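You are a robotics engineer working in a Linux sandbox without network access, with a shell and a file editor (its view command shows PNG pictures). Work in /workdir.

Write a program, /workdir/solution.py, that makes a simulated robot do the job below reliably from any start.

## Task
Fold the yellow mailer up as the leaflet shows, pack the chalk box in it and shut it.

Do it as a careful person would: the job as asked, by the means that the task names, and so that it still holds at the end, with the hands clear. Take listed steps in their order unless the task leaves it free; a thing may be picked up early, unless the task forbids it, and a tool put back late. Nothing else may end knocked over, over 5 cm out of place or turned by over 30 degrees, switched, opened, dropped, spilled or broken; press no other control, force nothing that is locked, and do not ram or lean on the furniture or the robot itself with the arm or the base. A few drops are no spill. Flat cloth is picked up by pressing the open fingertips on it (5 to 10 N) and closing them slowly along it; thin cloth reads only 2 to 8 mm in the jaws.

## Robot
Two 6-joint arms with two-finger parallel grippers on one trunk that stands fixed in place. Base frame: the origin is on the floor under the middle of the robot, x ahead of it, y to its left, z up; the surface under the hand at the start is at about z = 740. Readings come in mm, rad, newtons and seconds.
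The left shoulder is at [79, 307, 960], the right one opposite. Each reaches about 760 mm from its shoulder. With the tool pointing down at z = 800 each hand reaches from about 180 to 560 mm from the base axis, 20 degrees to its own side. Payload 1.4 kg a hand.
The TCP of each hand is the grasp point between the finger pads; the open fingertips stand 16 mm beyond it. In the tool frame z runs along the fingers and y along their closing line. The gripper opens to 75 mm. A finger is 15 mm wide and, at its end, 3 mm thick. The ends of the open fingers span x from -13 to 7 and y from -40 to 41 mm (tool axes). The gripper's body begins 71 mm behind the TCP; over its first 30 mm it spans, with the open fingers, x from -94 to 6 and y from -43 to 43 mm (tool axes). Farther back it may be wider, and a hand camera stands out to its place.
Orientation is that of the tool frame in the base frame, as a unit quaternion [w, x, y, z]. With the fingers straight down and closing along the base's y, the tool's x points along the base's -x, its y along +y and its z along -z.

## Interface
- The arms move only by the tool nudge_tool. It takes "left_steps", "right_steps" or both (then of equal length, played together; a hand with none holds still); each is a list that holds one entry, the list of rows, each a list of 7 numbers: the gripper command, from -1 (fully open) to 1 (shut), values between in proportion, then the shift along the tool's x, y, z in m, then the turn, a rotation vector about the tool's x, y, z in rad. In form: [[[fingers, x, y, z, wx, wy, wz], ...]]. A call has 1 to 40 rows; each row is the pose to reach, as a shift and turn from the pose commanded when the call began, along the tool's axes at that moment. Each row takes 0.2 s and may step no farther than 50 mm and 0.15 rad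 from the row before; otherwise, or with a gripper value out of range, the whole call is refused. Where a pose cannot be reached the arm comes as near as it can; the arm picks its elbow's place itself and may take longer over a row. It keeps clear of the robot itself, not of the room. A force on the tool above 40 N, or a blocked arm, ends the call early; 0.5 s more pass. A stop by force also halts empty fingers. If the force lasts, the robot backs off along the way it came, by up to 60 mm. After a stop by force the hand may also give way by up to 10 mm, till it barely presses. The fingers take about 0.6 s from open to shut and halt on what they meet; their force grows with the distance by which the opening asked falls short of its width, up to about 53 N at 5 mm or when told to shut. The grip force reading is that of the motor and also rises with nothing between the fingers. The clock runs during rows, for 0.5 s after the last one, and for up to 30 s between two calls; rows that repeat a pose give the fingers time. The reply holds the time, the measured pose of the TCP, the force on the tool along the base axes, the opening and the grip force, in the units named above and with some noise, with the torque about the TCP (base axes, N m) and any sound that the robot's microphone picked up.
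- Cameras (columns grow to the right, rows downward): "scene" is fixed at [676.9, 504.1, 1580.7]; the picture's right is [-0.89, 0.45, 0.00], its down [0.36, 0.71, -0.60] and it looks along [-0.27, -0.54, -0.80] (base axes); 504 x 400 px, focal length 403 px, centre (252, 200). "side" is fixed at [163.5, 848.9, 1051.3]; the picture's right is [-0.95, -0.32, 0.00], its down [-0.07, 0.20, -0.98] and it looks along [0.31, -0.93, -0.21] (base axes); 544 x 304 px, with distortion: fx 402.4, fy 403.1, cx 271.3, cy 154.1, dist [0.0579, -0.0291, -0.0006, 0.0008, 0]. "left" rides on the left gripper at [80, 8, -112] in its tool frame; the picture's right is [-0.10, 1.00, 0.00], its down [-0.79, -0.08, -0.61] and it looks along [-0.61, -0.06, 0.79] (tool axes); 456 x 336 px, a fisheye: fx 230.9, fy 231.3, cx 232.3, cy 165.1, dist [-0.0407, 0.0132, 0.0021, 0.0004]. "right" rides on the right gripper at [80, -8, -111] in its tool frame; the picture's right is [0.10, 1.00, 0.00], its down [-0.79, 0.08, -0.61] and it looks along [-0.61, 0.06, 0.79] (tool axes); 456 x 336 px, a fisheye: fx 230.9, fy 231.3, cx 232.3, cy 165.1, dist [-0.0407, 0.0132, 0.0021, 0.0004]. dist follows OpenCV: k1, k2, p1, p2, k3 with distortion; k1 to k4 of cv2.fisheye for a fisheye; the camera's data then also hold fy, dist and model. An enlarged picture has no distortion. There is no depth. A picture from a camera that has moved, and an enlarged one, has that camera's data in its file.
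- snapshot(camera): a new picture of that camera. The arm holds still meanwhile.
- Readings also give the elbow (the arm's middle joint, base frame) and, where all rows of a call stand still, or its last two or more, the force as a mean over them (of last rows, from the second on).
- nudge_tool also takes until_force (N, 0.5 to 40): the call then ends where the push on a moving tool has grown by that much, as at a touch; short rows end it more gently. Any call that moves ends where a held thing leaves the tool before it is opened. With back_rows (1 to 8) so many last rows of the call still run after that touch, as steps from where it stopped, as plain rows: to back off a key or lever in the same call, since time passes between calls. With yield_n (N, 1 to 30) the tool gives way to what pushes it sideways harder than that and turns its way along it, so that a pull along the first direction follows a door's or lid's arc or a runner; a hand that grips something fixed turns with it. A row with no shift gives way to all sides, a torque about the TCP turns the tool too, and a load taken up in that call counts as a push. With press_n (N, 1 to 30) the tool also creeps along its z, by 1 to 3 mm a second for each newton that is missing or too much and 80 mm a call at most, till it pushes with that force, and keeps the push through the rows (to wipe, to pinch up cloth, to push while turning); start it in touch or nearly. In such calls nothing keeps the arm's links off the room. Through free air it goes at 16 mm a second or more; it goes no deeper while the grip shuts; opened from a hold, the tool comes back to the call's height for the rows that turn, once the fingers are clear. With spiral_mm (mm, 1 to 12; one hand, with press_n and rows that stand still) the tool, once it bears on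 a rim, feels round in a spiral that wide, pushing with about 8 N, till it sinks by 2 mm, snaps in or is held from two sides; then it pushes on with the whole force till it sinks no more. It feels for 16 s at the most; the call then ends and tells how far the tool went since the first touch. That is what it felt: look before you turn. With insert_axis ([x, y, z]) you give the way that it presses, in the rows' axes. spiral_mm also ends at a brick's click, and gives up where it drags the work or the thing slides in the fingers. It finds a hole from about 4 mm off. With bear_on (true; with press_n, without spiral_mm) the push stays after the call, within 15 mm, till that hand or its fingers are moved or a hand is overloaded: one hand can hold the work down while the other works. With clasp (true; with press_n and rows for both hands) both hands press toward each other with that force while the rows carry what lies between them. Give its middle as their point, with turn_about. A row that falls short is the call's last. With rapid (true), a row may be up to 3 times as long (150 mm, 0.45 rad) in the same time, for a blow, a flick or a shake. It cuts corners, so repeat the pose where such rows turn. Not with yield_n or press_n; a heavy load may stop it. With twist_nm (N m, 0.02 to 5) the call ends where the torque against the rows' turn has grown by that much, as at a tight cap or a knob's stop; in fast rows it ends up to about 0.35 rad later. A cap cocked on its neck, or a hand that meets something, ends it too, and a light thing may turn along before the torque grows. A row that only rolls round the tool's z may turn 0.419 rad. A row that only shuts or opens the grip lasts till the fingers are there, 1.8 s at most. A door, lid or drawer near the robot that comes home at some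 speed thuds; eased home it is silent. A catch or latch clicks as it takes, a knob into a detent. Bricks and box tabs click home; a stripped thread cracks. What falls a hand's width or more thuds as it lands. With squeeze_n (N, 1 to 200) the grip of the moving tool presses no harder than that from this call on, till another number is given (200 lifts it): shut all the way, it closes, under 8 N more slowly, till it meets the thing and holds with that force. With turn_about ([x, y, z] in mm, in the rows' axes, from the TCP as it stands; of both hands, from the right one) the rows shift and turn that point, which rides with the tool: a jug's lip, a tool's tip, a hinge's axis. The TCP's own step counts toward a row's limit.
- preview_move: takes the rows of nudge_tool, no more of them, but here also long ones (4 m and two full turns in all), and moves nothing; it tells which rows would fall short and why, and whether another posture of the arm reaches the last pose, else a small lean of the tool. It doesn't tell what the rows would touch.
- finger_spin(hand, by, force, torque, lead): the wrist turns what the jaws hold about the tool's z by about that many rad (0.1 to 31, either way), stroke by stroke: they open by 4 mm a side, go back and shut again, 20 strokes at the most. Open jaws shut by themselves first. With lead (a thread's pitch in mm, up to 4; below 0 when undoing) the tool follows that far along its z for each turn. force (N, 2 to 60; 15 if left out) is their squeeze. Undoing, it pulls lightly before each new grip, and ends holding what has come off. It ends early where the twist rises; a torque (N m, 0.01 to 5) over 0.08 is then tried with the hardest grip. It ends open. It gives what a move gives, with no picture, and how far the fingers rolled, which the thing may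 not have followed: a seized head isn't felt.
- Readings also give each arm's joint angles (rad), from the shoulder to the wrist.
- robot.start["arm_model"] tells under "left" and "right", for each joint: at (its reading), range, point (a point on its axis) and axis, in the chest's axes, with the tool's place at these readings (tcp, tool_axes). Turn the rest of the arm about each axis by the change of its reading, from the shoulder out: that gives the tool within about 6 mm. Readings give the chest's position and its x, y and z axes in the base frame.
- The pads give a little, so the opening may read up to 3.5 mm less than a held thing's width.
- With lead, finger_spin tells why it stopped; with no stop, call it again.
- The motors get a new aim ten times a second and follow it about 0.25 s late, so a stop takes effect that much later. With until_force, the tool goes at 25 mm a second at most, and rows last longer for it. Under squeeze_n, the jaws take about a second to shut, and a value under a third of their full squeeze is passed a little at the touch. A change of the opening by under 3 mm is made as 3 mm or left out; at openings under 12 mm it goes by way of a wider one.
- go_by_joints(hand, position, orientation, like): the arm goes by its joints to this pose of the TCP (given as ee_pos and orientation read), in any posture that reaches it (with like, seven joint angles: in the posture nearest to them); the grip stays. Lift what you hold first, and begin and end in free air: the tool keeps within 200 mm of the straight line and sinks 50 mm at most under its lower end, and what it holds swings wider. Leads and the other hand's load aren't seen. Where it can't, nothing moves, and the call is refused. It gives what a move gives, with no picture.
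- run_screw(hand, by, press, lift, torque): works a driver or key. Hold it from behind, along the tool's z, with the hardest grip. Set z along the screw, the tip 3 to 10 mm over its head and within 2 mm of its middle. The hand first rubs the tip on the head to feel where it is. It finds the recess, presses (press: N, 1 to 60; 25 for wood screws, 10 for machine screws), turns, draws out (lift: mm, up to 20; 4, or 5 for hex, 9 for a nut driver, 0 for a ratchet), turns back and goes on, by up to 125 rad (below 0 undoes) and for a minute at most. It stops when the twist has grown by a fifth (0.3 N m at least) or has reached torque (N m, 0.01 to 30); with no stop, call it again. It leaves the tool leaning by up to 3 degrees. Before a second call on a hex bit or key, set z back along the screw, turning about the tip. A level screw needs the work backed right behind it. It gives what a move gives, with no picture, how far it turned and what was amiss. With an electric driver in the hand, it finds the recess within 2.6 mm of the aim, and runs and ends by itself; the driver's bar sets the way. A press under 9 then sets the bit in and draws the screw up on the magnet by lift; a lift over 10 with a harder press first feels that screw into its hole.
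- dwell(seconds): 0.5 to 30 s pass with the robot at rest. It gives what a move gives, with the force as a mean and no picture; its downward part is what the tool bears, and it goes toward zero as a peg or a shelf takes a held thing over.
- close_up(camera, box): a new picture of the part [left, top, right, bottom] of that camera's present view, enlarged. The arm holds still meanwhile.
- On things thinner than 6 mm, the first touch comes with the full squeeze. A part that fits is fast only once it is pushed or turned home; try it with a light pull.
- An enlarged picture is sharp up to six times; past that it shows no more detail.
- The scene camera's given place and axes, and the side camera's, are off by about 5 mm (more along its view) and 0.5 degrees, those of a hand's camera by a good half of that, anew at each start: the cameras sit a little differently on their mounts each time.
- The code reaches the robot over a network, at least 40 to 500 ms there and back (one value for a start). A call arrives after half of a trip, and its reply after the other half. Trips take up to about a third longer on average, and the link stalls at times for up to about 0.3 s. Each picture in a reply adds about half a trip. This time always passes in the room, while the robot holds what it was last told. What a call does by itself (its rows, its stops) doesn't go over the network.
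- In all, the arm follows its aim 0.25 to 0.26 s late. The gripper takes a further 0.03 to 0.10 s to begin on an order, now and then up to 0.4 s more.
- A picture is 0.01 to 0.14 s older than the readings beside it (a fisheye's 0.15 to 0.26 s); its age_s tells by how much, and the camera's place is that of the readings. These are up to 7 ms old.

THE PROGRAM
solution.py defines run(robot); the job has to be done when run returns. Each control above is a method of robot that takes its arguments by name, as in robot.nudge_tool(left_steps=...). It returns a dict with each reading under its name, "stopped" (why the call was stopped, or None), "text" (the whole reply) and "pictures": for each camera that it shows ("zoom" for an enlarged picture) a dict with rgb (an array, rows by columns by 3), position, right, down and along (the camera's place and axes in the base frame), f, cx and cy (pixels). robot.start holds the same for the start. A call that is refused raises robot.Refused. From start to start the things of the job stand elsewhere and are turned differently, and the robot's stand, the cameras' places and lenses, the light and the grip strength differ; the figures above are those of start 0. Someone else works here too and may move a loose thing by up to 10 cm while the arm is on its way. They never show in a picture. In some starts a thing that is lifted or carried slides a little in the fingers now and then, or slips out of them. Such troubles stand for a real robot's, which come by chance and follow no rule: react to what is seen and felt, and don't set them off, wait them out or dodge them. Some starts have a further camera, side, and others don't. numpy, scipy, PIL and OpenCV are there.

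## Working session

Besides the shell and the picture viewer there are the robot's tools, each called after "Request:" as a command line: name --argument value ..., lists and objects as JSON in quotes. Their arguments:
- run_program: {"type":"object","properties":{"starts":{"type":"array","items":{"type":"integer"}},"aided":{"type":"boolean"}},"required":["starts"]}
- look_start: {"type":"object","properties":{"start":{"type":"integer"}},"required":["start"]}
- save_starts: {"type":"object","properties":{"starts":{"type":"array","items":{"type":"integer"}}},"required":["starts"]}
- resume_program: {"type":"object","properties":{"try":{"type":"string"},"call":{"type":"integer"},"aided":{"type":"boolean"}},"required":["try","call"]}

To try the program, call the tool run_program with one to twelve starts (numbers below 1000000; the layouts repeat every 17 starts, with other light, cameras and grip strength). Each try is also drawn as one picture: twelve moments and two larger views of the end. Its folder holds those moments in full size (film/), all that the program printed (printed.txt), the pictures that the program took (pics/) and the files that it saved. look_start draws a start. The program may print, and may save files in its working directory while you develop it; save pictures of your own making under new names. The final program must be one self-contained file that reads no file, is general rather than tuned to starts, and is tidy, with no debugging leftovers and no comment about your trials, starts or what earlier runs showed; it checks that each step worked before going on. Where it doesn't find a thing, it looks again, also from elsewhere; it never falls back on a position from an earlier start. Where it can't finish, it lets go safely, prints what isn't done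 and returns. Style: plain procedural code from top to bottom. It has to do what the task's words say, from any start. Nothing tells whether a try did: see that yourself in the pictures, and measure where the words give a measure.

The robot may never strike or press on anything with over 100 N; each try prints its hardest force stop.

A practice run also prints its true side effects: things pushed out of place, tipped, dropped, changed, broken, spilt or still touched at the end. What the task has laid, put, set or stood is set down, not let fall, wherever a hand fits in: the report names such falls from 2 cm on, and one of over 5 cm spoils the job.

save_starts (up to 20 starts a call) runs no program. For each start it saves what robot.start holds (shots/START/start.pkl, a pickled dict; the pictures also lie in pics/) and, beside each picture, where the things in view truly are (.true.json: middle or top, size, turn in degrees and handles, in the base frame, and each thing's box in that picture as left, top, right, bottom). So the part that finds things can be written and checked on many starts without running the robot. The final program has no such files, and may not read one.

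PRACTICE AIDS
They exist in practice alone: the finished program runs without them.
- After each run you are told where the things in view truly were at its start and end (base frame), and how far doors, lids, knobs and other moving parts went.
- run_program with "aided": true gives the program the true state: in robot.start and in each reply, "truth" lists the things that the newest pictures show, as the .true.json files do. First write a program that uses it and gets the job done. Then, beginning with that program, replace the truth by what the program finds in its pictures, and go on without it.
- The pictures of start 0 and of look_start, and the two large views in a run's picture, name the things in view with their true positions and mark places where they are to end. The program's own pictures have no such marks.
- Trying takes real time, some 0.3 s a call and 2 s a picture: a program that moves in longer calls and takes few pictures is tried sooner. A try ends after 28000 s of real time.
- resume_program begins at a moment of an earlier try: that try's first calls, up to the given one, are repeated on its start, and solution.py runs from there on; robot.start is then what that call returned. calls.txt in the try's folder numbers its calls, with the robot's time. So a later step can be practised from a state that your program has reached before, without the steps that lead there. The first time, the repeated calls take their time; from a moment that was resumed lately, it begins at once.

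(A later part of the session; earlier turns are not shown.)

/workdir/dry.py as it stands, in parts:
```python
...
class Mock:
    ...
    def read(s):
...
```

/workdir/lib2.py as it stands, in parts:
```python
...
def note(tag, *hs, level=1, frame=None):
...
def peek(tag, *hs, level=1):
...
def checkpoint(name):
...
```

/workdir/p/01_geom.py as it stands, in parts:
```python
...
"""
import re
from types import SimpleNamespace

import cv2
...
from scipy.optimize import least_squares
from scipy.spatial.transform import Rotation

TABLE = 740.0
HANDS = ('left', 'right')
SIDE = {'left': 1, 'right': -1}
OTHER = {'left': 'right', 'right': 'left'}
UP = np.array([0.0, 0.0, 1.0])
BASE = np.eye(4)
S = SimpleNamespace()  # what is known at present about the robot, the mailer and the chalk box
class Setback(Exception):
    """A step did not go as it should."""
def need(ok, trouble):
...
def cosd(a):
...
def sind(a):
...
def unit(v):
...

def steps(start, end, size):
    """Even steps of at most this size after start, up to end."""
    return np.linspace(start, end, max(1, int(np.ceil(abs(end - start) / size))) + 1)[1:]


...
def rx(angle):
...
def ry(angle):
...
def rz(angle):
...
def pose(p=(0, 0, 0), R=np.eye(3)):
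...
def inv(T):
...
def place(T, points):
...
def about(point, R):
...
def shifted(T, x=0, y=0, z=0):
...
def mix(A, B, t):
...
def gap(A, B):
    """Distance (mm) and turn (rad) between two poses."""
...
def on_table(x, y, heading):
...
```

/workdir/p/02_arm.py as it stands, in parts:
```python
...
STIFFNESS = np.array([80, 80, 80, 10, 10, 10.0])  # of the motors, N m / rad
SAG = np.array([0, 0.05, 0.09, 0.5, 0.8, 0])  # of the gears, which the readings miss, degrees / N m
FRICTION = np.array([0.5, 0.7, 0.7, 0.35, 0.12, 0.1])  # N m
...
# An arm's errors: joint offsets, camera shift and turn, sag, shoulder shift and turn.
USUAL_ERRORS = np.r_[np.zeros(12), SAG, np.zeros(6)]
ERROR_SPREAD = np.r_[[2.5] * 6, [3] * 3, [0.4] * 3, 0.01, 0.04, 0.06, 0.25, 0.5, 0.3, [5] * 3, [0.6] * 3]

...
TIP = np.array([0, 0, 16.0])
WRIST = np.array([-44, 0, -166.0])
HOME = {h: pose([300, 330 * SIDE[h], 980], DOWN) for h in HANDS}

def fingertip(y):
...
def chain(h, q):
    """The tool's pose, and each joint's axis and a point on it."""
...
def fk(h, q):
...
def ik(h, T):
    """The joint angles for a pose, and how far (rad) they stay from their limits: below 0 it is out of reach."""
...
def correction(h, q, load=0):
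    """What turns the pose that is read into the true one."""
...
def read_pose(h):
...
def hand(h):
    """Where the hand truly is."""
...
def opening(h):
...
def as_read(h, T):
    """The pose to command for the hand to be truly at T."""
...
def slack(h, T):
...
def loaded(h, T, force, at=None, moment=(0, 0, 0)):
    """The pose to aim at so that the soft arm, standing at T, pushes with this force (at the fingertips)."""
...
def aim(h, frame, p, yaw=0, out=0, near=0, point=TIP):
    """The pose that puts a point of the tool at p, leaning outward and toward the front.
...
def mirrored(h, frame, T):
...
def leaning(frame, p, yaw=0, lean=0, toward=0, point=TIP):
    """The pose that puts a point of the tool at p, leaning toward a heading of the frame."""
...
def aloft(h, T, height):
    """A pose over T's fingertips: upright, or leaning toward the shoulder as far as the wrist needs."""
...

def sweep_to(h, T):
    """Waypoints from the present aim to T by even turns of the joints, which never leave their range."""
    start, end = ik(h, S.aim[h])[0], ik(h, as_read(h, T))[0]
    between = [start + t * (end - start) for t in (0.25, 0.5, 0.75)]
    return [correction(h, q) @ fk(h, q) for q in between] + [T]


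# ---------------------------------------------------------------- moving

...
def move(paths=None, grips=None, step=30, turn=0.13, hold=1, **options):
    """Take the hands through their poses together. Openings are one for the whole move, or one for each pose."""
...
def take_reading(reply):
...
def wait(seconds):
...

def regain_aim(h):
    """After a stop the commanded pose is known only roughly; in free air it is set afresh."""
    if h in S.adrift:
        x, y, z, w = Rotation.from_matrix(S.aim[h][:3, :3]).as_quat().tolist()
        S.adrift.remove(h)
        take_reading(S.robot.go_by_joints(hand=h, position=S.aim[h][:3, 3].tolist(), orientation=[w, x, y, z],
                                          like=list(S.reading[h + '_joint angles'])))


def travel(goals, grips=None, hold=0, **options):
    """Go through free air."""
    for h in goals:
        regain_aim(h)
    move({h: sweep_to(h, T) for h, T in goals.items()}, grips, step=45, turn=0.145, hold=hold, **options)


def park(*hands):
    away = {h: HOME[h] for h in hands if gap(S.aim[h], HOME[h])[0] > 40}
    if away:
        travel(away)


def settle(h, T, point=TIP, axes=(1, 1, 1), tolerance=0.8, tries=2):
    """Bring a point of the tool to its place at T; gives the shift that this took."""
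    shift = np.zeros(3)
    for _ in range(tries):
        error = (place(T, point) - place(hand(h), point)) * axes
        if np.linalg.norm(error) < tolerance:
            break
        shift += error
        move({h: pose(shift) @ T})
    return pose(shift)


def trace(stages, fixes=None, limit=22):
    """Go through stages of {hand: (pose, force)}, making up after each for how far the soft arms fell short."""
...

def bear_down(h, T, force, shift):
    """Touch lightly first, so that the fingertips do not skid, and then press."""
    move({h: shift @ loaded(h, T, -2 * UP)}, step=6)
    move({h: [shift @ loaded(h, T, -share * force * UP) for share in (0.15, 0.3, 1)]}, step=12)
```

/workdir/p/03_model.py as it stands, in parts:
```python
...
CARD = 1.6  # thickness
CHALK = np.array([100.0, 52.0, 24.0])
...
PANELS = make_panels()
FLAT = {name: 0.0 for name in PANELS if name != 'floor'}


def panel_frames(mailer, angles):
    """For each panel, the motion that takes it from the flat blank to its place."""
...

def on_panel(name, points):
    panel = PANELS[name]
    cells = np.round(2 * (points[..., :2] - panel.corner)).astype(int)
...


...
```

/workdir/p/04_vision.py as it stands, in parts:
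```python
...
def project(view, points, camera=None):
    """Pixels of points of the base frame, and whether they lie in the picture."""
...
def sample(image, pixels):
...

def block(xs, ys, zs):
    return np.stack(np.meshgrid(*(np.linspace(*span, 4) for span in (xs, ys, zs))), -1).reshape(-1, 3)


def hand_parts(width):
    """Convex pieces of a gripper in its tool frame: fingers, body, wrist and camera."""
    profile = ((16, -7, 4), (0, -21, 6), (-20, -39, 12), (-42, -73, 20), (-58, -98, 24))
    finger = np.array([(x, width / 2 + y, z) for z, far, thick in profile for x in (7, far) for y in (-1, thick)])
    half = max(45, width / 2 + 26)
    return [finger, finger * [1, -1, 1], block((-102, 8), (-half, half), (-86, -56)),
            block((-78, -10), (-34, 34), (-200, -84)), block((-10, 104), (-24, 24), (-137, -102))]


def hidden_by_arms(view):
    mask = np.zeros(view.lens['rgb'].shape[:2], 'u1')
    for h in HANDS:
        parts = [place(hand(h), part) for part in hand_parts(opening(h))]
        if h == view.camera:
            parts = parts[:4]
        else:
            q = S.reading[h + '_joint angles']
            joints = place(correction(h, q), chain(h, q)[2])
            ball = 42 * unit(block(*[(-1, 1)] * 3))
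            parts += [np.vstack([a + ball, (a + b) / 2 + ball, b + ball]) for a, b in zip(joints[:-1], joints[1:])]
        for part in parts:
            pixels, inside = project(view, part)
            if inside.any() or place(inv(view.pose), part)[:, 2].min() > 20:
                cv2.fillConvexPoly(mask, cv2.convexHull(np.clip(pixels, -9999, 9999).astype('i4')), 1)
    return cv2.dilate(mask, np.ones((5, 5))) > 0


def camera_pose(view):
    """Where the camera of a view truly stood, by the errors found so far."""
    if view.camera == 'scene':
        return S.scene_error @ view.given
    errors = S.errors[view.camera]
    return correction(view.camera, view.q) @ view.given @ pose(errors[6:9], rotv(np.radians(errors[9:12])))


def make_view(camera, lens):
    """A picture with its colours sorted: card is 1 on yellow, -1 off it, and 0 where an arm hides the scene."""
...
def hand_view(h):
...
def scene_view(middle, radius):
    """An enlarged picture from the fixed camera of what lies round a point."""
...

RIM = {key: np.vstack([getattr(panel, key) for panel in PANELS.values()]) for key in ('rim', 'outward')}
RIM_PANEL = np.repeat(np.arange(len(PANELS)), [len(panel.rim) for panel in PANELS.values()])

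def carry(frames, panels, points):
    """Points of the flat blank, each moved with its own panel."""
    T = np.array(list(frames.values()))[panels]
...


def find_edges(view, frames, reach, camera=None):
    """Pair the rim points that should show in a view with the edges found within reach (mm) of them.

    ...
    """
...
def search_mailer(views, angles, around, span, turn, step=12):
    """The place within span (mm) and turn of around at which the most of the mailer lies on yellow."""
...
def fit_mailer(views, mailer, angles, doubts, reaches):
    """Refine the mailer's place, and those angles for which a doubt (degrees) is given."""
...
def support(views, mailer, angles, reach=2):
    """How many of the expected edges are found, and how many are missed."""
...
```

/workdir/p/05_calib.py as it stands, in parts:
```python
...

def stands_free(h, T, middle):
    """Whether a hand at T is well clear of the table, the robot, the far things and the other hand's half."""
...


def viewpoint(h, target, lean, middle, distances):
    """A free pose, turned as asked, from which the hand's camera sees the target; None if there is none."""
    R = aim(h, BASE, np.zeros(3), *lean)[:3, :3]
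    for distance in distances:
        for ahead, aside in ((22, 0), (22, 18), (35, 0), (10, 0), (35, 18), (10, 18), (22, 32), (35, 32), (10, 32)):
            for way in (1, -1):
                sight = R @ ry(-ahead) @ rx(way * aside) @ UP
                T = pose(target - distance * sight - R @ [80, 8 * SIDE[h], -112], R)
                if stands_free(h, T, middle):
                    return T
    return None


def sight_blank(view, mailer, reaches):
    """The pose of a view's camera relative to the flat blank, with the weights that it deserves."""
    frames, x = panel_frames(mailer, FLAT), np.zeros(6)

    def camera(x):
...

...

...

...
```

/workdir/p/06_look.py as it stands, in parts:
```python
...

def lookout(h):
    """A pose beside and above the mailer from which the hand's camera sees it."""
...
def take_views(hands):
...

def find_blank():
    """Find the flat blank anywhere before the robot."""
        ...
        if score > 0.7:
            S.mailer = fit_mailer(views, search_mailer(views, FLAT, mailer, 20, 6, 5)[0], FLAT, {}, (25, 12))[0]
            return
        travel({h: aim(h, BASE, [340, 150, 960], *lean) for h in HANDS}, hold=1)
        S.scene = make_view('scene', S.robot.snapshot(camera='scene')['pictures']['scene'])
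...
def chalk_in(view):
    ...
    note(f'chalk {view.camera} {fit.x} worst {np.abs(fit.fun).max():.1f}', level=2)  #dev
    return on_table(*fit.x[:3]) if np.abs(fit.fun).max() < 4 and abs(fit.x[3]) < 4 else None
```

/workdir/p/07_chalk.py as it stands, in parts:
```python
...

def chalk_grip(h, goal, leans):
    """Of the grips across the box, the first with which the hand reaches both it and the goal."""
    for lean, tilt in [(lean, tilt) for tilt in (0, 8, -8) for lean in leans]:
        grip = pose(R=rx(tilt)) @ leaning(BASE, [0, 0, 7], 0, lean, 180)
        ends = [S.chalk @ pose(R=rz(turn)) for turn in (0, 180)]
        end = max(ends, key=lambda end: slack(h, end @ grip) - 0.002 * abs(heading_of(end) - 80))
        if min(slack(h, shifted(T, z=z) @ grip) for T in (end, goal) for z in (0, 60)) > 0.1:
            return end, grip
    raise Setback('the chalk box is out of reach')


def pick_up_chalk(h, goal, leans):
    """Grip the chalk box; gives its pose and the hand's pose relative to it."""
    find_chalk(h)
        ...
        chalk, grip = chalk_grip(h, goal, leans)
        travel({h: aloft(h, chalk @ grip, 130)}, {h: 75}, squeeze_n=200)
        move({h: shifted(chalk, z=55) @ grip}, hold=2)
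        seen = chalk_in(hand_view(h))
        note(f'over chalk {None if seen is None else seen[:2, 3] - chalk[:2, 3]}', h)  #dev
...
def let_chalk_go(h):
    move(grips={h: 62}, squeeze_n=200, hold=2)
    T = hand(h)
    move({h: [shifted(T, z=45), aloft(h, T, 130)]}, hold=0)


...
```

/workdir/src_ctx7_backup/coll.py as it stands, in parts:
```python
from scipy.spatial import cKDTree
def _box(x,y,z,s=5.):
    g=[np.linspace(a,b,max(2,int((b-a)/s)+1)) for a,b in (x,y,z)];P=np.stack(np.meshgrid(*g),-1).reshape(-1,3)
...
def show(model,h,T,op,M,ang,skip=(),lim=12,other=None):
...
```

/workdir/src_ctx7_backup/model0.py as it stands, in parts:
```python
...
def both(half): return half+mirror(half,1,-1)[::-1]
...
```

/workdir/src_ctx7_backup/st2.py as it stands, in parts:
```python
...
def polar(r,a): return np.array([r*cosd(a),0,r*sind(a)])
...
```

```bash
cd /workdir && cp -r p p_ctx8a && python3 - <<'E'
import re
f='p/02_arm.py';s=open(f).read()
s=s.replace('''USUAL_ERRORS = np.r_[np.zeros(12), SAG, np.zeros(6)]
ERROR_SPREAD = np.r_[[2.5] * 6, [3] * 3, [0.4] * 3, 0.01, 0.04, 0.06, 0.25, 0.5, 0.3, [5] * 3, [0.6] * 3]''',
'''USUAL_ERRORS = np.r_[0, 0, 0, 1.5, 0, 0, np.zeros(6), SAG, 7, 0, -2, 0, -0.6, 0]
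ERROR_SPREAD = np.r_[[0.8] * 3, [2.5] * 3, [3] * 3, [0.3] * 3, 0.01, 0.04, 0.06, 0.25, 0.4, 0.3, 8, 4, 4, [0.5] * 3]''')
s=s.replace('SAG = np.array([0, 0.05, 0.09, 0.5, 0.8, 0])','SAG = np.array([0, 0.05, 0.09, 0.5, 0.7, 0])')
s=s.replace("WRIST = np.array([-44, 0, -166.0])\n","")
a=s.index('def sweep_to');b=s.index('# ---------------------------------------------------------------- moving')
s=s[:a]+'''def block(xs, ys, zs):
    return np.stack(np.meshgrid(*(np.linspace(*span, 4) for span in (xs, ys, zs))), -1).reshape(-1, 3)


def hand_parts(width):
    """Convex pieces of a gripper in its tool frame: fingers, body, wrist and camera."""
    profile = ((16, -7, 4), (0, -21, 6), (-20, -39, 12), (-42, -73, 20), (-58, -98, 24))
    finger = np.array([(x, width / 2 + y, z) for z, far, thick in profile for x in (7, far) for y in (-1, thick)])
    half = max(45, width / 2 + 26)
    return [finger, finger * [1, -1, 1], block((-102, 8), (-half, half), (-86, -56)),
            block((-78, -10), (-34, 34), (-200, -84)), block((-10, 104), (-24, 24), (-137, -102))]


def room(T, width=0):
    """How far a hand at T stays from the robot's own platform and from the leaflet."""
    x, _, z = place(T, np.vstack(hand_parts(width))).T
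    platform = np.hypot(np.maximum(x - 180, 0), np.maximum(np.abs(z - 842) - 26, 0))
    return min(platform.min(), (S.far + 0.3 * (z - TABLE) - x).min())


def clearance(T, card, width=0):
    """The same, with the table and the points of the card counted as well."""
    points = place(T, np.vstack(hand_parts(width)))
    return min(room(T, width), points[:, 2].min() - TABLE, card.query(points)[0].min())


def route(h, T):
    """Waypoints through free air to T, by even turns of the joints: directly, or else over the mailer."""
    card, start, ways = card_points(), hand(h), []
    enough = min(35, clearance(start, card, S.grip[h]), clearance(T, card, S.grip[h])) - 4
    for heights in ((), (None, 150), (150, None), (150, 150), (250, None), (None, 250), (250, 250)):
        stations = [aloft(h, end, z) for end, z in zip((start, T), heights) if z] + [T]
        joints = [ik(h, S.aim[h])[0]] + [ik(h, as_read(h, station))[0] for station in stations]
        between = [a + t * (b - a) for a, b in zip(joints, joints[1:]) for t in steps(0, 1, 1 / 6)]
        way = [correction(h, q) @ fk(h, q) for q in between[:-1]] + [T]
        ways.append((min(clearance(point, card, S.grip[h]) for point in way), way[1::2]))
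        if ways[-1][0] > enough:
            break
    return max(ways, key=lambda way: way[0])[1]


'''+s[b:]
a=s.index('def regain_aim');b=s.index('def settle')
s=s[:a]+'''def regain_aim(h):
    """After a stop the commanded pose is known only roughly; in free air it is set afresh."""
    x, y, z, w = Rotation.from_matrix(S.aim[h][:3, :3]).as_quat().tolist()
    with suppress(S.robot.Refused):
        take_reading(S.robot.go_by_joints(hand=h, position=S.aim[h][:3, 3].tolist(), orientation=[w, x, y, z],
                                          like=list(S.reading[h + '_joint angles'])))
        S.adrift.discard(h)


def travel(goals, grips=None, hold=0):
    """Go through free air; the fingers take their new opening on the way."""
    goals = {h: T for h, T in goals.items() if not np.allclose(as_read(h, T), S.aim[h], atol=0.01)}
    if goals or grips:
        move({h: route(h, T) for h, T in goals.items()}, grips, step=45, turn=0.145, hold=hold, squeeze_n=200)
    for h in S.adrift & set(goals):
        regain_aim(h)


def park(*hands):
    travel({h: HOME[h] for h in hands})


def withdraw(*hands):
    """Take the load off, draw the fingers back along their own line and raise them."""
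    paths = {}
    for h in hands:
        T = shifted(hand(h), z=5)
        paths[h] = [T, shifted(T, z=10) @ pose([0, 0, -65])]
    move(paths, hold=0)


'''+s[b:]
a=s.index('def bear_down')
s=s[:a]+'''def hold_down(h, T, force):
    """Press the shut fingertips on the mailer at T: lightly first, so that they do not skid."""
    travel({h: shifted(T, z=75)}, {h: 0})
    move({h: shifted(T, z=9)})
    shift = settle(h, shifted(T, z=9), tolerance=1.5, tries=1)
    move({h: shift @ loaded(h, T, -2 * UP)}, step=6)
    need(gap(hand(h), T)[0] < 12, 'the fingertips did not get down to the floor')
    move({h: [shift @ loaded(h, T, -share * force * UP) for share in (0.15, 0.3, 1)]}, step=12)
    note('hold', h)  #dev


'''
open(f,'w').write(s)

f='p/01_geom.py';s=open(f).read()
s=s.replace('import re\nfrom types','import re\nfrom contextlib import suppress\nfrom types').replace('from scipy.spatial.transform','from scipy.spatial import cKDTree\nfrom scipy.spatial.transform')
s=s.replace('def steps(start','''def polar(radius, angle):
    """A point of the upright x-z plane."""
    return np.array([radius * cosd(angle), 0, radius * sind(angle)])


def steps(start''')
open(f,'w').write(s)

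f='p/04_vision.py';s=open(f).read()
a=s.index('def block(');b=s.index('def hidden_by_arms');s=s[:a]+s[b:]
a=s.index('RIM = {key');b=s.index('def find_edges');moved=s[a:b];s=s[:a]+s[b:]
open(f,'w').write(s)
f='p/03_model.py';s=open(f).read()
s=s.replace('''FLAT = {name: 0.0 for name in PANELS if name != 'floor'}
''','''FLAT = {name: 0.0 for name in PANELS if name != 'floor'}
RIM = {key: np.vstack([getattr(panel, key) for panel in PANELS.values()]) for key in ('rim', 'outward')}
RIM_PANEL = np.repeat(np.arange(len(PANELS)), [len(panel.rim) for panel in PANELS.values()])
''')
s=s.replace('def on_panel','''def frame_of(name, **angles):
    """A panel's frame as the mailer stands now, or with other angles at some creases."""
    return panel_frames(S.mailer, {**S.angles, **angles})[name]


'''+moved[moved.index('def carry'):]+'''def card_points():
    """Points all over the mailer as it stands, sorted for finding the nearest."""
    frames = panel_frames(S.mailer, S.angles)
    return cKDTree(np.vstack([place(frames[name], np.vstack([p.rim, p.face])) for name, p in PANELS.items()]))


def on_panel''')
open(f,'w').write(s)

f='p/05_calib.py';s=open(f).read()
a=s.index('def stands_free');b=s.index('def sight_blank')
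s=s[:a]+'''def viewpoint(h, target, lean, middle, distances):
    """A pose, turned as asked and on its own side of middle, from which the hand's camera sees the target."""
    R, card = aim(h, BASE, np.zeros(3), *lean)[:3, :3], card_points()
    for distance in distances:
        for ahead, aside in ((22, 0), (22, 18), (35, 0), (10, 0), (35, 18), (10, 18), (22, 32), (35, 32), (10, 32)):
            for way in (1, -1):
                sight = R @ ry(-ahead) @ rx(way * aside) @ UP
                T = pose(target - distance * sight - R @ [80, 8 * SIDE[h], -112], R)
                x, y, z = place(T, np.vstack(hand_parts(0))).T
                if (z.min() > TABLE + 85 and x.min() > 110 and ((y - middle) * SIDE[h]).min() > 40
                        and clearance(T, card) > 40 and slack(h, T) > 0.15):
                    return T
    return None


'''+s[b:]
open(f,'w').write(s)

f='p/06_look.py';s=open(f).read()
a=s.index('def lookout');b=s.index('def find_blank')
s=s[:a]+'''def take_views(hands, lean=(0, 32, 8)):
    """Pictures of the mailer from these hands, raised beside it, and from the fixed camera."""
    card = card_points()
    target = (card.mins + card.maxes) / 2
    goals = {h: viewpoint(h, target, lean, np.clip(target[1], -60, 140), (330, 380, 440)) for h in hands}
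    travel({h: HOME[h] if T is None else T for h, T in goals.items()}, dict.fromkeys(hands, 0), hold=2)
    return [hand_view(h) for h in hands] + [scene_view(target, 250)]


def likeliest_angle(views, mailer, angles, name, span):
    def score(angle):
        found, missed = support(views, mailer, {**angles, name: angle}, 3.5)
        return found - missed - 0.05 * abs(angle - angles[name])

    return max(np.arange(max(-6, angles[name] - span), min(150, angles[name] + span) + 1, 6), key=score)


def interpret(views, mailer, angles, changed):
    """The mailer's place and angles that suit the views best, and the share of its edges that they show."""
    doubts = {name: 15 if name in changed else 3 for name in angles}
    mailer, angles = fit_mailer(views, mailer, angles, {}, (16, 8))
    for name in changed:
        angles[name] = likeliest_angle(views, mailer, angles, name, 60)
    mailer, angles = fit_mailer(views, mailer, angles, doubts, (6, 4, 3))
    found, missed = support(views, mailer, angles)
    return found / (found + missed + 15), mailer, angles


def look(*changed, hands=HANDS):
    """See where the mailer stands now and how it is bent, above all at the creases named."""
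    views = take_views(hands)
    seen = interpret(views, S.mailer, S.angles, changed)
    if seen[0] < 0.8:
        moved = search_mailer(views, S.angles, S.mailer, 120, 30)[0]
        seen = max(seen, interpret(views, moved, S.angles, changed), key=lambda seen: seen[0])
    seen = checked(views, changed, seen)  #dev
    need(seen[0] > 0.6, 'the mailer is not recognised')
    _, S.mailer, S.angles = seen


'''+s[b:]
s=s.replace('''FLAT, {}, (25, 12))[0]
            return''','''FLAT, {}, (25, 12))[0]
            S.far = max(S.far, card_points().maxes[0] + 20)
            return''')
s=s.replace("np.abs(fit.fun).max() < 4 and abs(fit.x[3]) < 4","np.abs(fit.fun).max() < 4.5 and abs(fit.x[3] + 2) < 3.5")
open(f,'w').write(s)

f='p/07_chalk.py';s=open(f).read()
a=s.index('def chalk_grip');b=s.index('def pick_up_chalk')
s=s[:a]+'''def chalk_grip(h, goal, leans):
    """Of the grips across the box, the first with which the hand has room both there and at the goal."""
    ends = sorted((S.chalk @ pose(R=rz(turn)) for turn in (0, 180)), key=lambda end: gap(end, goal)[1])
    for tilt in (0, 10, -10):
        for end, lean in [(end, lean) for end in ends for lean in leans]:
            grip = pose(R=rx(tilt)) @ leaning(BASE, [0, 0, 7], 0, lean, 180)
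            poses = [shifted(T, z=z) @ grip for T in (end, goal) for z in (0, 60)]
            if all(slack(h, T) > 0.1 and room(T, 75) > 15 for T in poses):
                return end, grip
    raise Setback('the chalk box is out of reach')


'''+s[b:]
s=s.replace('''        travel({h: aloft(h, chalk @ grip, 130)}, {h: 75}, squeeze_n=200)
        move({h: shifted(chalk, z=55) @ grip}, hold=2)
''','''        travel({h: shifted(chalk, z=55) @ grip}, {h: 75}, hold=2)
''')
s=s.replace('''    T = hand(h)
    move({h: [shifted(T, z=45), aloft(h, T, 130)]}, hold=0)
''','''    move({h: shifted(hand(h), z=70)}, hold=0)
''')
open(f,'w').write(s)
E
cat > p/08_blank.py <<'E'
# ---------------------------------------------------------------- moving the mailer

WALLS_SPOT = on_table(370, 45, 90)  # with the lid to the left, each hand faces one of the long walls
BOX_SPOT = on_table(410, 0, 0)


def stands_at(spot, distance=22, turn=7):
    shift, angle = gap(S.mailer, spot)
    return shift < distance and np.degrees(angle) < turn


def lies_flat(point):
    """Whether the card lies flat on the table all round this point of the blank."""
    ring = point[:2] + 11 * np.array([(cosd(a), sind(a)) for a in range(0, 360, 45)])
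    flat = [name for name in PANELS if S.angles.get(name, 0) < 8]
    return np.any([on_panel(name, ring + shift) for name in flat for shift in ((1, 1), (-1, -1))], 0).all()


def drag_poses(path):
    """For each hand a point of the blank, far out on its side, and its poses as that point goes along the path."""
    across = path[len(path) // 2][1, :3]
    choices = []
    for middle, near in ((0, 0), (40, 0), (80, 0), (40, -12), (80, -12)):
        poses = {}
        for h in HANDS:
            spots = [[middle, 0, CARD] + SIDE[h] * radius * across for radius in range(150, 0, -5)]
            spot = next(filter(lies_flat, spots))
            poses[h] = [aim(h, BASE, place(T, spot) * [1, SIDE[h], 1], 0, 10, near) for T in path]
        choices.append((min(20, *(min(room(T), 150 * slack(h, T)) for h in HANDS for T in poses[h])), poses))
    return max(choices, key=lambda choice: choice[0])[1]


def drag_blank(goal):
    """Drag the blank over the table with a light push of both hands' fingertips."""
    poses = drag_poses([mix(S.mailer, goal, t / 8) for t in range(9)])
    travel({h: shifted(poses[h][0], z=70) for h in HANDS}, dict.fromkeys(HANDS, 0))
    move({h: shifted(poses[h][0], z=10) for h in HANDS}, hold=0)
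    move({h: loaded(h, poses[h][0], -7 * UP) for h in HANDS}, step=8)
    move({h: [loaded(h, T, 3.5 * unit(T[:3, 3] - before[:3, 3]) - 7 * UP) for before, T in zip(path, path[1:])]
          for h, path in poses.items()}, step=14)
    S.mailer = goal
    withdraw(*HANDS)
    look()


def bring_blank(spot):
    for _ in range(5):
        if stands_at(spot):
            return
        drag_blank(mix(S.mailer, spot, 1 / (int(np.degrees(gap(S.mailer, spot)[1]) / 52) + 1)))
    raise Setback('the blank does not slide to its place')


def carry_box(goal, h='left'):
    """Slide the mailer by its upright front wall."""
    def grip(mailer, z):
        return aim(h, mailer, [-56, 40, z], -90)

    park(OTHER[h])
    start = S.mailer
    travel({h: grip(start, 80)}, {h: 34})
    move({h: grip(start, 26)}, step=15)
    move(grips={h: 0}, hold=2)
    need(opening(h) > 0.6, 'the front wall is not in the fingers')
    move({h: [grip(mix(start, goal, t), 26) for t in steps(0, 1, 0.1)]}, step=15)
    settle(h, grip(goal, 26), tries=1)
    S.mailer = goal
    move(grips={h: 34}, hold=2)
    withdraw(h)
    look()


def bring_box(spot, distance=22, turn=7):
    for _ in range(3):
        if stands_at(spot, distance, turn):
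            return
        carry_box(spot)
    raise Setback('the mailer does not slide to its place')


# ---------------------------------------------------------------- raising an edge off the table

def nip(h, hinge, reach, angle, yaw, roll, down, squeeze, stiffness):
    """Raise a panel that lies flat: one finger pins the card inside the crease, the other squeezes the free
    edge, and the hand rolls about the first. The frame hinge sits on the crease, with x pointing inward."""
    pinning = -np.sign(yaw)

    def hand_at(z, lean):
        return leaning(hinge, [inside, 0, z], yaw, lean, 0, fingertip(pinning * half))

    def pressing(lean, force, share):
        T, turned = hand_at(CARD, lean), max(lean, 0)
        return loaded(h, shift @ T, hinge[:3, :3] @ [force * turned / 130, 0, -force],
                      place(T, fingertip(pinning * half * share)), hinge[:3, 1] * stiffness * turned)

    half, inside = 37, 68.5 - reach * cosd(angle)
    over = hand_at(10 + 52 * sind(angle), 0)
    travel({h: hand_at(80, 0)}, {h: 74})
    move({h: over})
    shift = settle(h, over, fingertip(pinning * half), (1, 1, 0))
    move({h: pressing(-1.2, 0, 0)}, step=5)
    move({h: pressing(-1.2, 8, 0)}, step=5)
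    move(grips={h: 68}, hold=2)
    half, inside = half - 3, inside - 3
    move({h: pressing(-1.2, down, 0.1)}, step=10)
    move(grips={h: 0}, squeeze_n=squeeze)
    note('nip shut', h, frame=hinge)  #dev
    half, inside = opening(h) / 2, inside - half + opening(h) / 2
    holds = half > 24
    for start, end in ((-1.2, 0.6 * roll), (0.6 * roll, roll)):
        if holds:
            move({h: [pressing(lean, down, 1) for lean in steps(start, end, 4)]}, turn=0.149, hold=0)
            holds = opening(h) > 2 * half - 15
            note('nip roll', h, frame=hinge)  #dev
    if holds:
        wait(3)
    if opening(h) > max(40, 2 * half - 15):
        move({h: [pressing(roll / 2, down, 1), pressing(roll / 2, 0, 1)]}, hold=0)
    else:
        move({h: shifted(hand(h), z=3)}, hold=0)
    move({h: shifted(hand(h), z=8)}, {h: 74}, hold=2, squeeze_n=200)
    move({h: shifted(hand(h), z=70)}, hold=0)


def rise_of(name):
    """How steeply a panel rises from the table."""
    return S.angles[name] + (rise_of(PANELS[name].parent) if PANELS[name].parent != 'floor' else 0)


def raise_edge(h, name, spot, hinge, reach, yaw, roll=33, down=26, squeeze=9, stiffness=0.006):
    """Bend a panel up just so far that a finger gets under it."""
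    if rise_of(name) < 12:
        bring_blank(spot)
        park(OTHER[h])
        nip(h, S.mailer @ hinge, reach, rise_of(name), yaw, roll, down, squeeze, stiffness)
        S.angles[name] = 18
        look(name)
    need(rise_of(name) >= 12, f'the edge of the {name} panel has not come up')


def raise_side_edge(h, spot):
    hinge = pose([15, 152.6 * SIDE[h], 0], rz(-90 * SIDE[h]))
    raise_edge(h, h + ' inner', spot, hinge, 48.6, 90 * SIDE[h], roll=42, down=22, squeeze=8, stiffness=0.0018)


def raise_front_edge():
    raise_edge('left', 'front', WALLS_SPOT, pose([-56, 40, 0]), 51.2, -90)


def raise_flap_edge():
    raise_edge('left', 'flap', WALLS_SPOT, pose([217.6, 0, 0], rz(180)), 45.9, 90, roll=30)


E
cat > p/09_walls.py <<'E'
# ---------------------------------------------------------------- the front and back walls

OVERFOLD = 156  # from here a long wall springs back to upright


def wall_frame(h, y):
    """A frame on the crease of the long wall on this hand's side, with x pointing away from the floor."""
    return S.mailer @ pose([56 * SIDE[h], y, 0], rz(90 - 90 * SIDE[h]))


def outside(h, frame, p, lean):
    """The shut fingertips at p, with the hand leaning away from the floor."""
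    return leaning(frame, p, -90 * SIDE[h], lean, 0)


def hold_mailer(h, T, force):
    """Hold the mailer down, and see with the other hand's camera whether it still stands where it stood."""
    before = S.mailer
    hold_down(h, T, force)
    look(hands=[OTHER[h]])
    need(stands_at(before, 15, 8), 'the mailer has moved')


def swing_wall(h, frame, start, end, rest, fixes=None):
    """Push a long wall round its crease, against its spring, or ease it back."""
    stages = []
    for angle in steps(start, end, 13):
        normal = polar(1, angle + 90)
        T = outside(h, frame, polar(41, angle) - 3 * normal, np.interp(angle, [25, 45, 120, 150], [57, 62, 38, 22]))
        spring = 0.155 * max(0, angle - max(rest, 0.55 * (angle - 11)))
        stages.append({h: (T, frame[:3, :3] @ normal * spring)})
    return trace(stages, fixes)


def overfold_wall(h, name, frame, start, rest, fixes):
    swing_wall(h, frame, start, OVERFOLD, rest, fixes)
    wait(18)
    peek(name + ' held', *HANDS)  #dev
    swing_wall(h, frame, OVERFOLD, 70, 88)
    S.angles[name] = 88
    withdraw(h)
    withdraw(OTHER[h])
    look(name, name.join(['left ', ' ear']), name.join(['right ', ' ear']))


def get_behind(h, frame, angle):
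    """Slide the fingertips in under a wall that stands at this angle; gives the angle at which they arrive."""
    angle = min(angle, 80) - 14
    if angle < 25:
        path = [outside(h, frame, [x, 0, z], 55) for x, z in ((75, 55), (62, 6), (50, 6), (39, 7))]
    else:
        path = [outside(h, frame, polar(41, angle) + [x, 0, z], 58) for x, z in ((40, 45), (25, 0), (4, -2))]
    travel({h: path[0]}, {h: 0})
    move({h: path[1]})
    return max(angle, 15), trace([{h: (T, 0 * UP)} for T in path[1:]])


def fold_front_wall():
    if S.angles['front'] < 84:
        (bring_blank if S.angles['front'] < 50 else bring_box)(WALLS_SPOT)
        hold_mailer('left', outside('left', wall_frame('left', 40), [-48, 0, CARD + 0.7], 30), 23)
        frame = wall_frame('right', -35)
        start, fixes = get_behind('right', frame, S.angles['front'])
        overfold_wall('right', 'front', frame, start, S.angles['front'], fixes)
    need(S.angles['front'] >= 84, 'the front wall is not upright')


def lift_lid(h, frame):
    """Lift the flap high, which bends the back wall up far enough for the fingertips to get under it."""
    flap = S.angles['flap']

    def under_flap(back):
        rise = 1.75 * back + flap
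        p = polar(52, back) + polar(109.7, 1.6 * back) + polar(30, rise) - polar(3, rise + 90)
        return outside(h, frame, p, np.interp(back, [0, 20], [56, 62]))

    edge = 161.6 + 45.9 * cosd(flap)
    travel({h: outside(h, frame, [edge + 20, 0, 55], 55)}, {h: 0})
    move({h: outside(h, frame, [edge + 12, 0, 5], 55)})
    shift = settle(h, outside(h, frame, [edge + 12, 0, 5], 55), tolerance=1.5, tries=1)
    move({h: shift @ outside(h, frame, [edge - 10, 0, 4], 55)}, step=10, hold=0)
    move({h: [under_flap(back) for back in steps(0, 64, 5)]}, step=25)
    wait(3)
    peek('lifted', *HANDS)  #dev
    move({h: [under_flap(back) for back in steps(64, 22, 7)] + [outside(h, frame, [130, 0, 60], 64)]}, hold=0)
    peek('rest', *HANDS)  #dev
    move({h: [outside(h, frame, [75, 0, 24], 64), outside(h, frame, [42, 0, 16], 63)]}, step=15)
    return trace([{h: (outside(h, frame, [38, 0, 16], 63), 0 * UP)}])


def raise_back_wall():
    """Bend the back wall as far as the hand that holds the floor leaves room for."""
    if S.angles['back'] < 48:
        bring_box(WALLS_SPOT)
        hold_mailer('right', outside('right', wall_frame('right', -25), [-50, 0, CARD + 0.7], 22), 23)
        frame = wall_frame('left', 20)
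        fixes = swing_wall('left', frame, 28, 122, 30, lift_lid('left', frame))
        peek('back 122', *HANDS)  #dev
        swing_wall('left', frame, 122, 45, 62, fixes)
        S.angles.update(back=62, lid=8)
        withdraw(*HANDS)
        look('back', 'lid', 'flap')
    need(S.angles['back'] >= 48, 'the back wall has not come up')


def fold_back_wall():
    """With the right hand as a fence before the front wall, bend the back wall right over."""
    if S.angles['back'] < 84:
        bring_box(WALLS_SPOT, 30, 9)
        hold_mailer('right', outside('right', wall_frame('right', 0), [7, 0, 1.5], 52), 15)
        frame = wall_frame('left', 10)
        start, fixes = get_behind('left', frame, S.angles['back'])
        overfold_wall('left', 'back', frame, start, S.angles['back'], fixes)
    need(S.angles['back'] >= 84, 'the back wall is not upright')


# ---------------------------------------------------------------- the ears

def at_ear(h, end, angle):
    """The fingertips low against the outside of an ear that stands at this angle."""
    def along(*values):
        return np.interp(angle, [0, 50, 90, 155], values)

    if end == 'front':
        way, lead, lean = -1, along(4, 5, 6, 4.5), (along(72, 74, 76, 84), 20, along(24, 14, 6, -5))
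    else:
        way, lead, lean = 1, along(6, 6, 6, 4), (along(55, 62, 68, 72), along(30, 28, 27, 22), along(6, 12, 22, 36))
    p = [way * (56 - 38 * sind(angle) + lead * cosd(angle)), 93.3 + 38 * cosd(angle) + lead * sind(angle),
         along(13, 12, 10, 7)]
    return aim(h, S.mailer, p, *lean)


def fold_ear(h, end):
    name, outward = f'{h} {end} ear', S.mailer[:3, 1] * SIDE[h]
    start = S.angles[name] - 18
    T = at_ear(h, end, start)
    travel({h: pose(45 * outward + 60 * UP) @ T}, {h: 0})
    move({h: [pose(35 * outward + 20 * UP) @ T, T]})
    trace([{h: (at_ear(h, end, angle), 0 * UP)} for angle in steps(start, 155, 22)], limit=14)
    peek(name + ' held', h)  #dev
    wait(8)
    path = [at_ear(h, end, angle) for angle in steps(155, 62, 10)]
    move({h: path + [pose(25 * outward + 10 * UP) @ path[-1], pose(45 * outward + 60 * UP) @ path[-1]]}, hold=0)
    S.angles[name] = 90
    look(name, hands=[h])


def fold_ears(h):
    """Fold in both ears on one side, while the other hand holds the floor down."""
    def standing_out():
        return [end for end in ('back', 'front') if S.angles[f'{h} {end} ear'] < 80]

    if standing_out():
        bring_box(BOX_SPOT)
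        hold_mailer(OTHER[h], aim(OTHER[h], S.mailer, [-15, 50, CARD + 2], 0, 15, 25), 22)
        for end in standing_out():
            fold_ear(h, end)
        withdraw(OTHER[h])
        look()
    need(not standing_out(), f'the {h} ears are not in')


# ---------------------------------------------------------------- the side walls

def beside_wall(h, y, z, out, near=0, width=0):
    """The tip of the outer finger at this place across the side wall."""
    return aim(h, S.mailer, [-18, y, z], 0, out, near, fingertip(width / 2))


def raise_side_wall(h):
    """Get under the inner wall, lift it and then push the outer wall upright."""
    def round_crease(radius, angle, out, near=0):
        return beside_wall(h, 95.6 + radius * cosd(angle), radius * sind(angle), out, near)

    inward = -SIDE[h] * S.mailer[:3, 1]
    outer = S.angles[h + ' outer']
    if outer < 30:
        edge = 95.6 + 57 * cosd(outer) + 48.6 * cosd(rise_of(h + ' inner'))
        travel({h: beside_wall(h, edge + 25, 55, 55)}, {h: 0})
        move({h: beside_wall(h, edge + 12, 5, 55)})
        shift = settle(h, beside_wall(h, edge + 12, 5, 55), tolerance=1.5, tries=1)
        move({h: shift @ beside_wall(h, edge - 10, 4, 55)}, step=10, hold=0)
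        path = [round_crease(*point) for point in ((86, 10, 57), (84, 27, 60), (80, 46, 64), (44, 46, 66))]
    else:
        travel({h: round_crease(130, 25, 60)}, {h: 0})
        path = [round_crease(80, 20, 62), round_crease(44, 25, 64), round_crease(44, 46, 66)]
    move({h: path}, step=15)
    trace([{h: (round_crease(42, angle, 66 + 4 * t, 15 * t), (0.5 + 1.5 * t) * inward)}
           for angle, t in ((59, 1 / 3), (72, 2 / 3), (85, 1))])


def roll_side_wall(h):
    """Open the jaws over the upright wall, break its ridge with the inner finger, and pinch the inner wall down."""
    inward = -SIDE[h] * S.mailer[:3, 1]
    ridge = place(S.mailer, [-18, 92 * SIDE[h], 55])
    T = beside_wall(h, 97.5, 14.5, 68, 15, 40)
    move({h: [beside_wall(h, 98, 42, 70, 15, width) for width in (14, 28, 40)]
          + [beside_wall(h, 97.5, z, 68, 15, 40) for z in (34, 22)]}, {h: [14, 28, 40]}, step=8, hold=0)
    for force in (6, 14, 22, 30):
        move({h: loaded(h, T, force * (0.25 * inward - UP), ridge)}, step=8)
    wait(6)
    peek('ridge', h)  #dev
    path = [loaded(h, T, 3 * inward, ridge), loaded(h, beside_wall(h, 97.5, 40, 66, 15, 40), 2 * inward, ridge)]
    path += [loaded(h, beside_wall(h, 97.5, 40, out, np.interp(out, [30, 66], [25, 15]), 40), inward, ridge)
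             for out in steps(66, 0, 11)]
    move({h: path}, step=10, hold=0)
    peek('rolled', h)  #dev
    move({h: beside_wall(h, 97, 22, 0, 25, 40)}, step=8, hold=0)
    widths = [32, 24, 16, 8]
    move({h: [beside_wall(h, 97, 22, 0, 25, width) for width in widths]}, {h: widths}, step=2)
    move(grips={h: 0}, hold=2)
    peek('pinched', h)  #dev
    move(grips={h: 0}, hold=2, squeeze_n=16)
    move({h: loaded(h, hand(h), -28 * UP)}, step=10)
    peek('dragged', h)  #dev
    move({h: hand(h)}, step=10, hold=0)
    move(grips={h: 30}, hold=2, squeeze_n=200)
    withdraw(h)


def fold_side_wall(h):
    if S.angles[h + ' top'] < 70 or S.angles[h + ' outer'] < 78:
        bring_box(BOX_SPOT, 30, 9)
        park(OTHER[h])
        S.clicks = 0
        raise_side_wall(h)
        roll_side_wall(h)
        S.angles.update({h + ' outer': 88, h + ' top': 90, h + ' inner': 90})
        look(h + ' outer', h + ' inner')
    need(S.angles[h + ' outer'] >= 78 and rise_of(h + ' inner') > 250, f'the {h} side wall is not locked')


def press_tabs_home(h):
    """Unless the tabs have clicked into their slots, press on the ridge above them."""
    for force in (25, 31):
        if S.clicks:
            return
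        T = aim(h, S.mailer, [0, 92.5, 54], -90)
        travel({h: shifted(T, z=45)}, {h: 55})
        move({h: shifted(T, z=8)})
        shift = settle(h, shifted(T, z=8))
        move({h: [shift @ loaded(h, T, -share * force * UP) for share in (0.1, 0.3, 0.6, 1)]}, step=6, hold=5)
        peek('tabs', h)  #dev
        withdraw(h)
        look()


E
cat > p/10_lid.py <<'E'
# ---------------------------------------------------------------- packing

def chalk_is_packed(h):
    travel({h: aim(h, S.mailer, [-30, 0, 130], 0, 10, 15)}, {h: 75}, hold=2)
    view = hand_view(h)
    pixels, _ = project(view, place(S.mailer, np.mgrid[-44:45:4, -76:77:4, 20:21].T[0]))
    note(f'green {(sample(view.green, pixels) > 0).mean():.2f}')  #dev
    return (sample(view.green, pixels) > 0).mean() > 0.15


def pack_chalk(h='right'):
    bring_box(BOX_SPOT, 30, 9)
    park(OTHER[h])
    if chalk_is_packed(h):
        return
    goal = S.mailer @ pose([3, 0, CARD], rz(90))
    chalk, grip = pick_up_chalk(h, goal, (15, 28))

    def over_floor(z, along=0):
        """Tilted a little, so that the hand stays off the lid."""
        return goal @ pose([along, 0.3 * max(0, z - 50), z]) @ about(np.array([0, 26, 0]), rx(-9)) @ grip

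    beside = goal @ pose([-175, 0, 12])
    move({h: [shifted(chalk, z=12) @ grip, beside @ grip, over_floor(66, -170), over_floor(66)]}, carrying=True)
    need(abs(opening(h) - CHALK[1]) < 7, 'the chalk box slipped')
    move({h: [over_floor(45), over_floor(-1)]}, step=12, carrying=True)
    peek('set', h)  #dev
    let_chalk_go(h)
    S.chalk = goal
    need(chalk_is_packed(h), 'the chalk box is not in the mailer')
    look()


# ---------------------------------------------------------------- the lid's wings and flap

def sideways(lean):
    """Tool axes, in the lid's frame, for fingers that come from the left and close across the card."""
    return np.array([[-sind(lean), cosd(lean), 0], [0, 0, -1], [-cosd(lean), -sind(lean), 0]]).T


def wing_grip(h, angle, back=0):
    frame = frame_of(h + ' wing', **{h + ' wing': angle})
    return mirrored(h, frame, pose([170, 110, CARD / 2], sideways(68)) @ pose([0, 0, -16 - back]))


def crease_wings():
    """Pinch both wings and turn one after the other, while the other one holds the lid."""
    if min(S.angles[h + ' wing'] for h in HANDS) < 45:
        bring_box(BOX_SPOT, 25, 8)
        now = {h: S.angles[h + ' wing'] for h in HANDS}
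        travel({h: wing_grip(h, now[h], 60) for h in HANDS}, dict.fromkeys(HANDS, 40))
        move({h: wing_grip(h, now[h]) for h in HANDS})
        move(grips=dict.fromkeys(HANDS, 0), hold=2)
        need(min(map(opening, HANDS)) > 0.6, 'a wing is not in the fingers')
        for left, right, pause in ((116, 20, 4), (50, 20, 0), (50, 116, 4), (62, 62, 0)):
            goal = {'left': left, 'right': right}
            shares = steps(0, 1, 8 / max(abs(goal[h] - now[h]) for h in HANDS))
            move({h: [wing_grip(h, now[h] + t * (goal[h] - now[h])) for t in shares] for h in HANDS},
                 step=10, turn=0.149, hold=0)
            now = goal
            if pause:
                wait(pause)
                peek('wing', *HANDS)  #dev
        move(grips=dict.fromkeys(HANDS, 30), hold=2)
        move({h: wing_grip(h, 62, 70) for h in HANDS}, hold=0)
        S.angles.update({'left wing': 62, 'right wing': 62})
        look('lid', 'left wing', 'right wing')
    need(min(S.angles[h + ' wing'] for h in HANDS) >= 45, 'the wings are not creased')


def flap_grip(h, angle, back=0):
    frame = frame_of('flap', flap=angle, lid=S.angles['lid'] - np.interp(angle, [30, 80], [0, 8]))
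    return mirrored(h, frame, pose([238, 0, CARD / 2], sideways(0) @ ry(-25)) @ pose([0, 0, -16 - back]))


def crease_flap(h='right'):
    """Bend the flap half way only: its spring is what will hold the lid shut."""
    start = S.angles['flap']
    if start < 42:
        def turned(angle):
            crease = place(frame_of('flap'), [217.6, 0, 0])
            return loaded(h, flap_grip(h, angle), -min(9, (angle - start) / 4) * UP, crease)

        park(OTHER[h])
        travel({h: flap_grip(h, start, 45)}, {h: 40})
        move({h: flap_grip(h, start)})
        move(grips={h: 0}, hold=2)
        need(opening(h) > 0.6, 'the flap is not in the fingers')
        move({h: [turned(angle) for angle in steps(start, 98, 8)]}, step=10, turn=0.149)
        wait(3)
        peek('flap', h)  #dev
        move({h: [turned(angle) for angle in steps(98, 65, 8)] + [flap_grip(h, 55)]}, step=10, turn=0.149, hold=0)
        move(grips={h: 30}, hold=2)
        move({h: flap_grip(h, 55, 60)}, hold=0)
        S.angles['flap'] = 52
        look('lid', 'flap')
    need(S.angles['flap'] >= 42, 'the flap is not creased')


def flatten_wings():
    """Push the wings over with one finger each and squeeze them flat on the lid; they spring back to square."""
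    def astride(out, before, width, force=0):
        poses = {}
        for h in HANDS:
            T = mirrored(h, frame_of('lid'), pose([162, 87.4 + out, before - width / 2], sideways(76)) @ pose(-TIP))
            poses[h] = loaded(h, T, -SIDE[h] * force * S.mailer[:3, 1])
        return poses

    def go_through(places, **options):
        poses = [astride(*where) for where in places]
        widths = [where[2] for where in places]
        move({h: [both[h] for both in poses] for h in HANDS}, dict.fromkeys(HANDS, widths), **options)

    if min(S.angles[h + ' wing'] for h in HANDS) < 87:
        travel(astride(70, 28, 44), dict.fromkeys(HANDS, 44))
        go_through([(24, 27, 44)], step=15)
        go_through([(29 * cosd(angle) + 2, 29 * sind(angle), 44, force)
                    for angle, force in ((75, 0.5), (90, 2), (105, 3), (120, 3.5), (130, 4))], step=8)
        go_through([(-26, 27, 32, 3), (-29, 17, 22, 2), (-30, 8, 13)], step=4)
        move(grips=dict.fromkeys(HANDS, 0), hold=2)
        peek('flat', *HANDS)  #dev
        go_through([(-28, 24, 34), (-10, 36, 46), (60, 36, 46)], step=10, hold=0)
        S.angles.update({'left wing': 95, 'right wing': 95})
        look('lid', 'left wing', 'right wing')
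    need(min(S.angles[h + ' wing'] for h in HANDS) >= 87, 'the wings are not square to the lid')


# ---------------------------------------------------------------- shutting

def on_card(h, name, point, **angles):
    """A point of a panel at these angles, in the mailer's frame as aim() takes it."""
    return place(inv(S.mailer) @ frame_of(name, **angles), point)


def lower_lid(h='right'):
    """Bear on the lid's edge with the straight side of the fingers, so that it stays half down."""
    def rail(lid, up=0):
        return aim(h, S.mailer, on_card(h, 'lid', [217.6, 0, -1], lid=lid) + up * UP, 0, 0, 64, np.array([5.5, 0, -6]))

    start = S.angles['lid']
    if start < 30:
        park(OTHER[h])
        travel({h: rail(start, 50)}, {h: 0})
        move({h: rail(start, 8)})
        move({h: [loaded(h, rail(lid), -2 * UP) for lid in steps(start, 70, 5)]}, step=8)
        wait(6)
        peek('lowered', h)  #dev
        move({h: [rail(lid) for lid in steps(70, 30, 8)] + [rail(30, 40)]}, step=12, hold=0)
        S.angles['lid'] = 40
        look('lid', 'flap')
    need(S.angles['lid'] >= 30, 'the lid has not come down')


def tuck_flap(h='right'):
    """Straddle the lid's edge and steer the flap in behind the front wall, with the other hand as a fence behind
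    the box; then press the lid home."""
    other, backward = OTHER[h], S.mailer[:3, 0]
    lid, flap = S.angles['lid'], S.angles['flap']

    def guide(lid, flap, off=0):
        p = on_card(h, 'flap', [243.6, 8, -off], lid=lid, flap=flap)
        return aim(h, S.mailer, p, -90, 16, max(0, lid - 59), fingertip(-26))

    def fence(x, y=0, z=44):
        return aim(other, S.mailer, [x, y, z], 0, 65, -4, np.array([5.5, 0, 16]))

    def stage(to_lid, to_flap):
        force = frame_of('flap', lid=to_lid, flap=to_flap)[:3, 2] * 0.04 * (to_flap - flap)
        return {h: (guide(to_lid, to_flap), force - UP), other: (fence(57), -backward * (force @ backward))}

    def on_lid(lid, force=0, off=0):
        T = aim(h, S.mailer, on_card(h, 'lid', [160, 8, -off], lid=lid), -90, 16, 14, fingertip(36))
        return loaded(h, T, -force * UP, place(T, fingertip(36 * SIDE[h])))

    if lid < 86:
        travel({other: fence(70, 130, 55), h: shifted(guide(lid, flap, 8), z=45)}, {other: 0, h: 52})
        move({other: fence(70, 60), h: guide(lid, flap, 8)})
        move({other: [fence(70), fence(60)]})
        way = [(min(lid + 5, 55), flap + 1), (55, flap + 7), (58, max(75, flap + 10)), (58, 88), (58, 100), (58, 110),
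               (60, 112), (66, 110), (70, 107), (75, 103)]
        trace([stage(*angles) for angles in way], limit=12)
        peek('guided', *HANDS)  #dev
        move({h: on_lid(77, 3), other: fence(58)}, {h: 72}, step=6)
        for angle, force in ((84, 4), (92, 6), (93, 12)):
            move({h: on_lid(angle, force)}, step=6)
        wait(10)
        peek('pressed', *HANDS)  #dev
        move({h: [on_lid(93), on_lid(93, off=110)], other: [fence(70), fence(70, 130, 55)]}, step=10)
        S.angles.update(lid=90, flap=89)
        wait(10)
        look('lid', 'flap')
    need(S.angles['lid'] >= 86, 'the lid has not stayed shut')


E
cat > p/99_run.py <<'E'
# ---------------------------------------------------------------- the job

def begin(robot):
    S.robot, S.reading, S.arm_model = robot, robot.start, robot.start['arm_model']
    S.rest_chain = {h: chain(h, S.arm_model[h]['at']) for h in HANDS}
    S.errors, S.scene_error, S.surveys = dict.fromkeys(HANDS, USUAL_ERRORS), BASE, []
    S.aim, S.grip = {h: read_pose(h) for h in HANDS}, {h: opening(h) for h in HANDS}
    S.adrift, S.clicks = set(), 0
    S.mailer, S.angles, S.chalk = on_table(370, 100, 0), dict(FLAT), None
    S.far = 595  # the table is free up to here, and as far as the blank reaches at first
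    S.scene = make_view('scene', robot.start['pictures']['scene'])


def let_go():
    """Come free of whatever the hands touch or hold."""
    low = [h for h in HANDS if clearance(hand(h), card_points(), opening(h)) < 30]
    move({h: hand(h) for h in HANDS}, hold=0)
    pinching = {h: min(75, opening(h) + 25) for h in HANDS if opening(h) > S.grip[h] + 0.6}
    if pinching:
        move(grips=pinching, hold=2, squeeze_n=200)
    if low:
        withdraw(*low)


def insist(step, *args):
    """Do a step; after a setback let go, look at everything again and try anew."""
    checkpoint(step, *args)  #dev
    for tries_left in (3, 2, 1, 0):
        try:
            return step(*args)
        except (Setback, S.robot.Refused) as trouble:
            note(f'SETBACK {trouble}', *HANDS)  #dev
            with suppress(Setback, S.robot.Refused):
                let_go()
                look(*FLAT)
            need(tries_left, str(trouble))


E
echo ok
```

```text
ok
```

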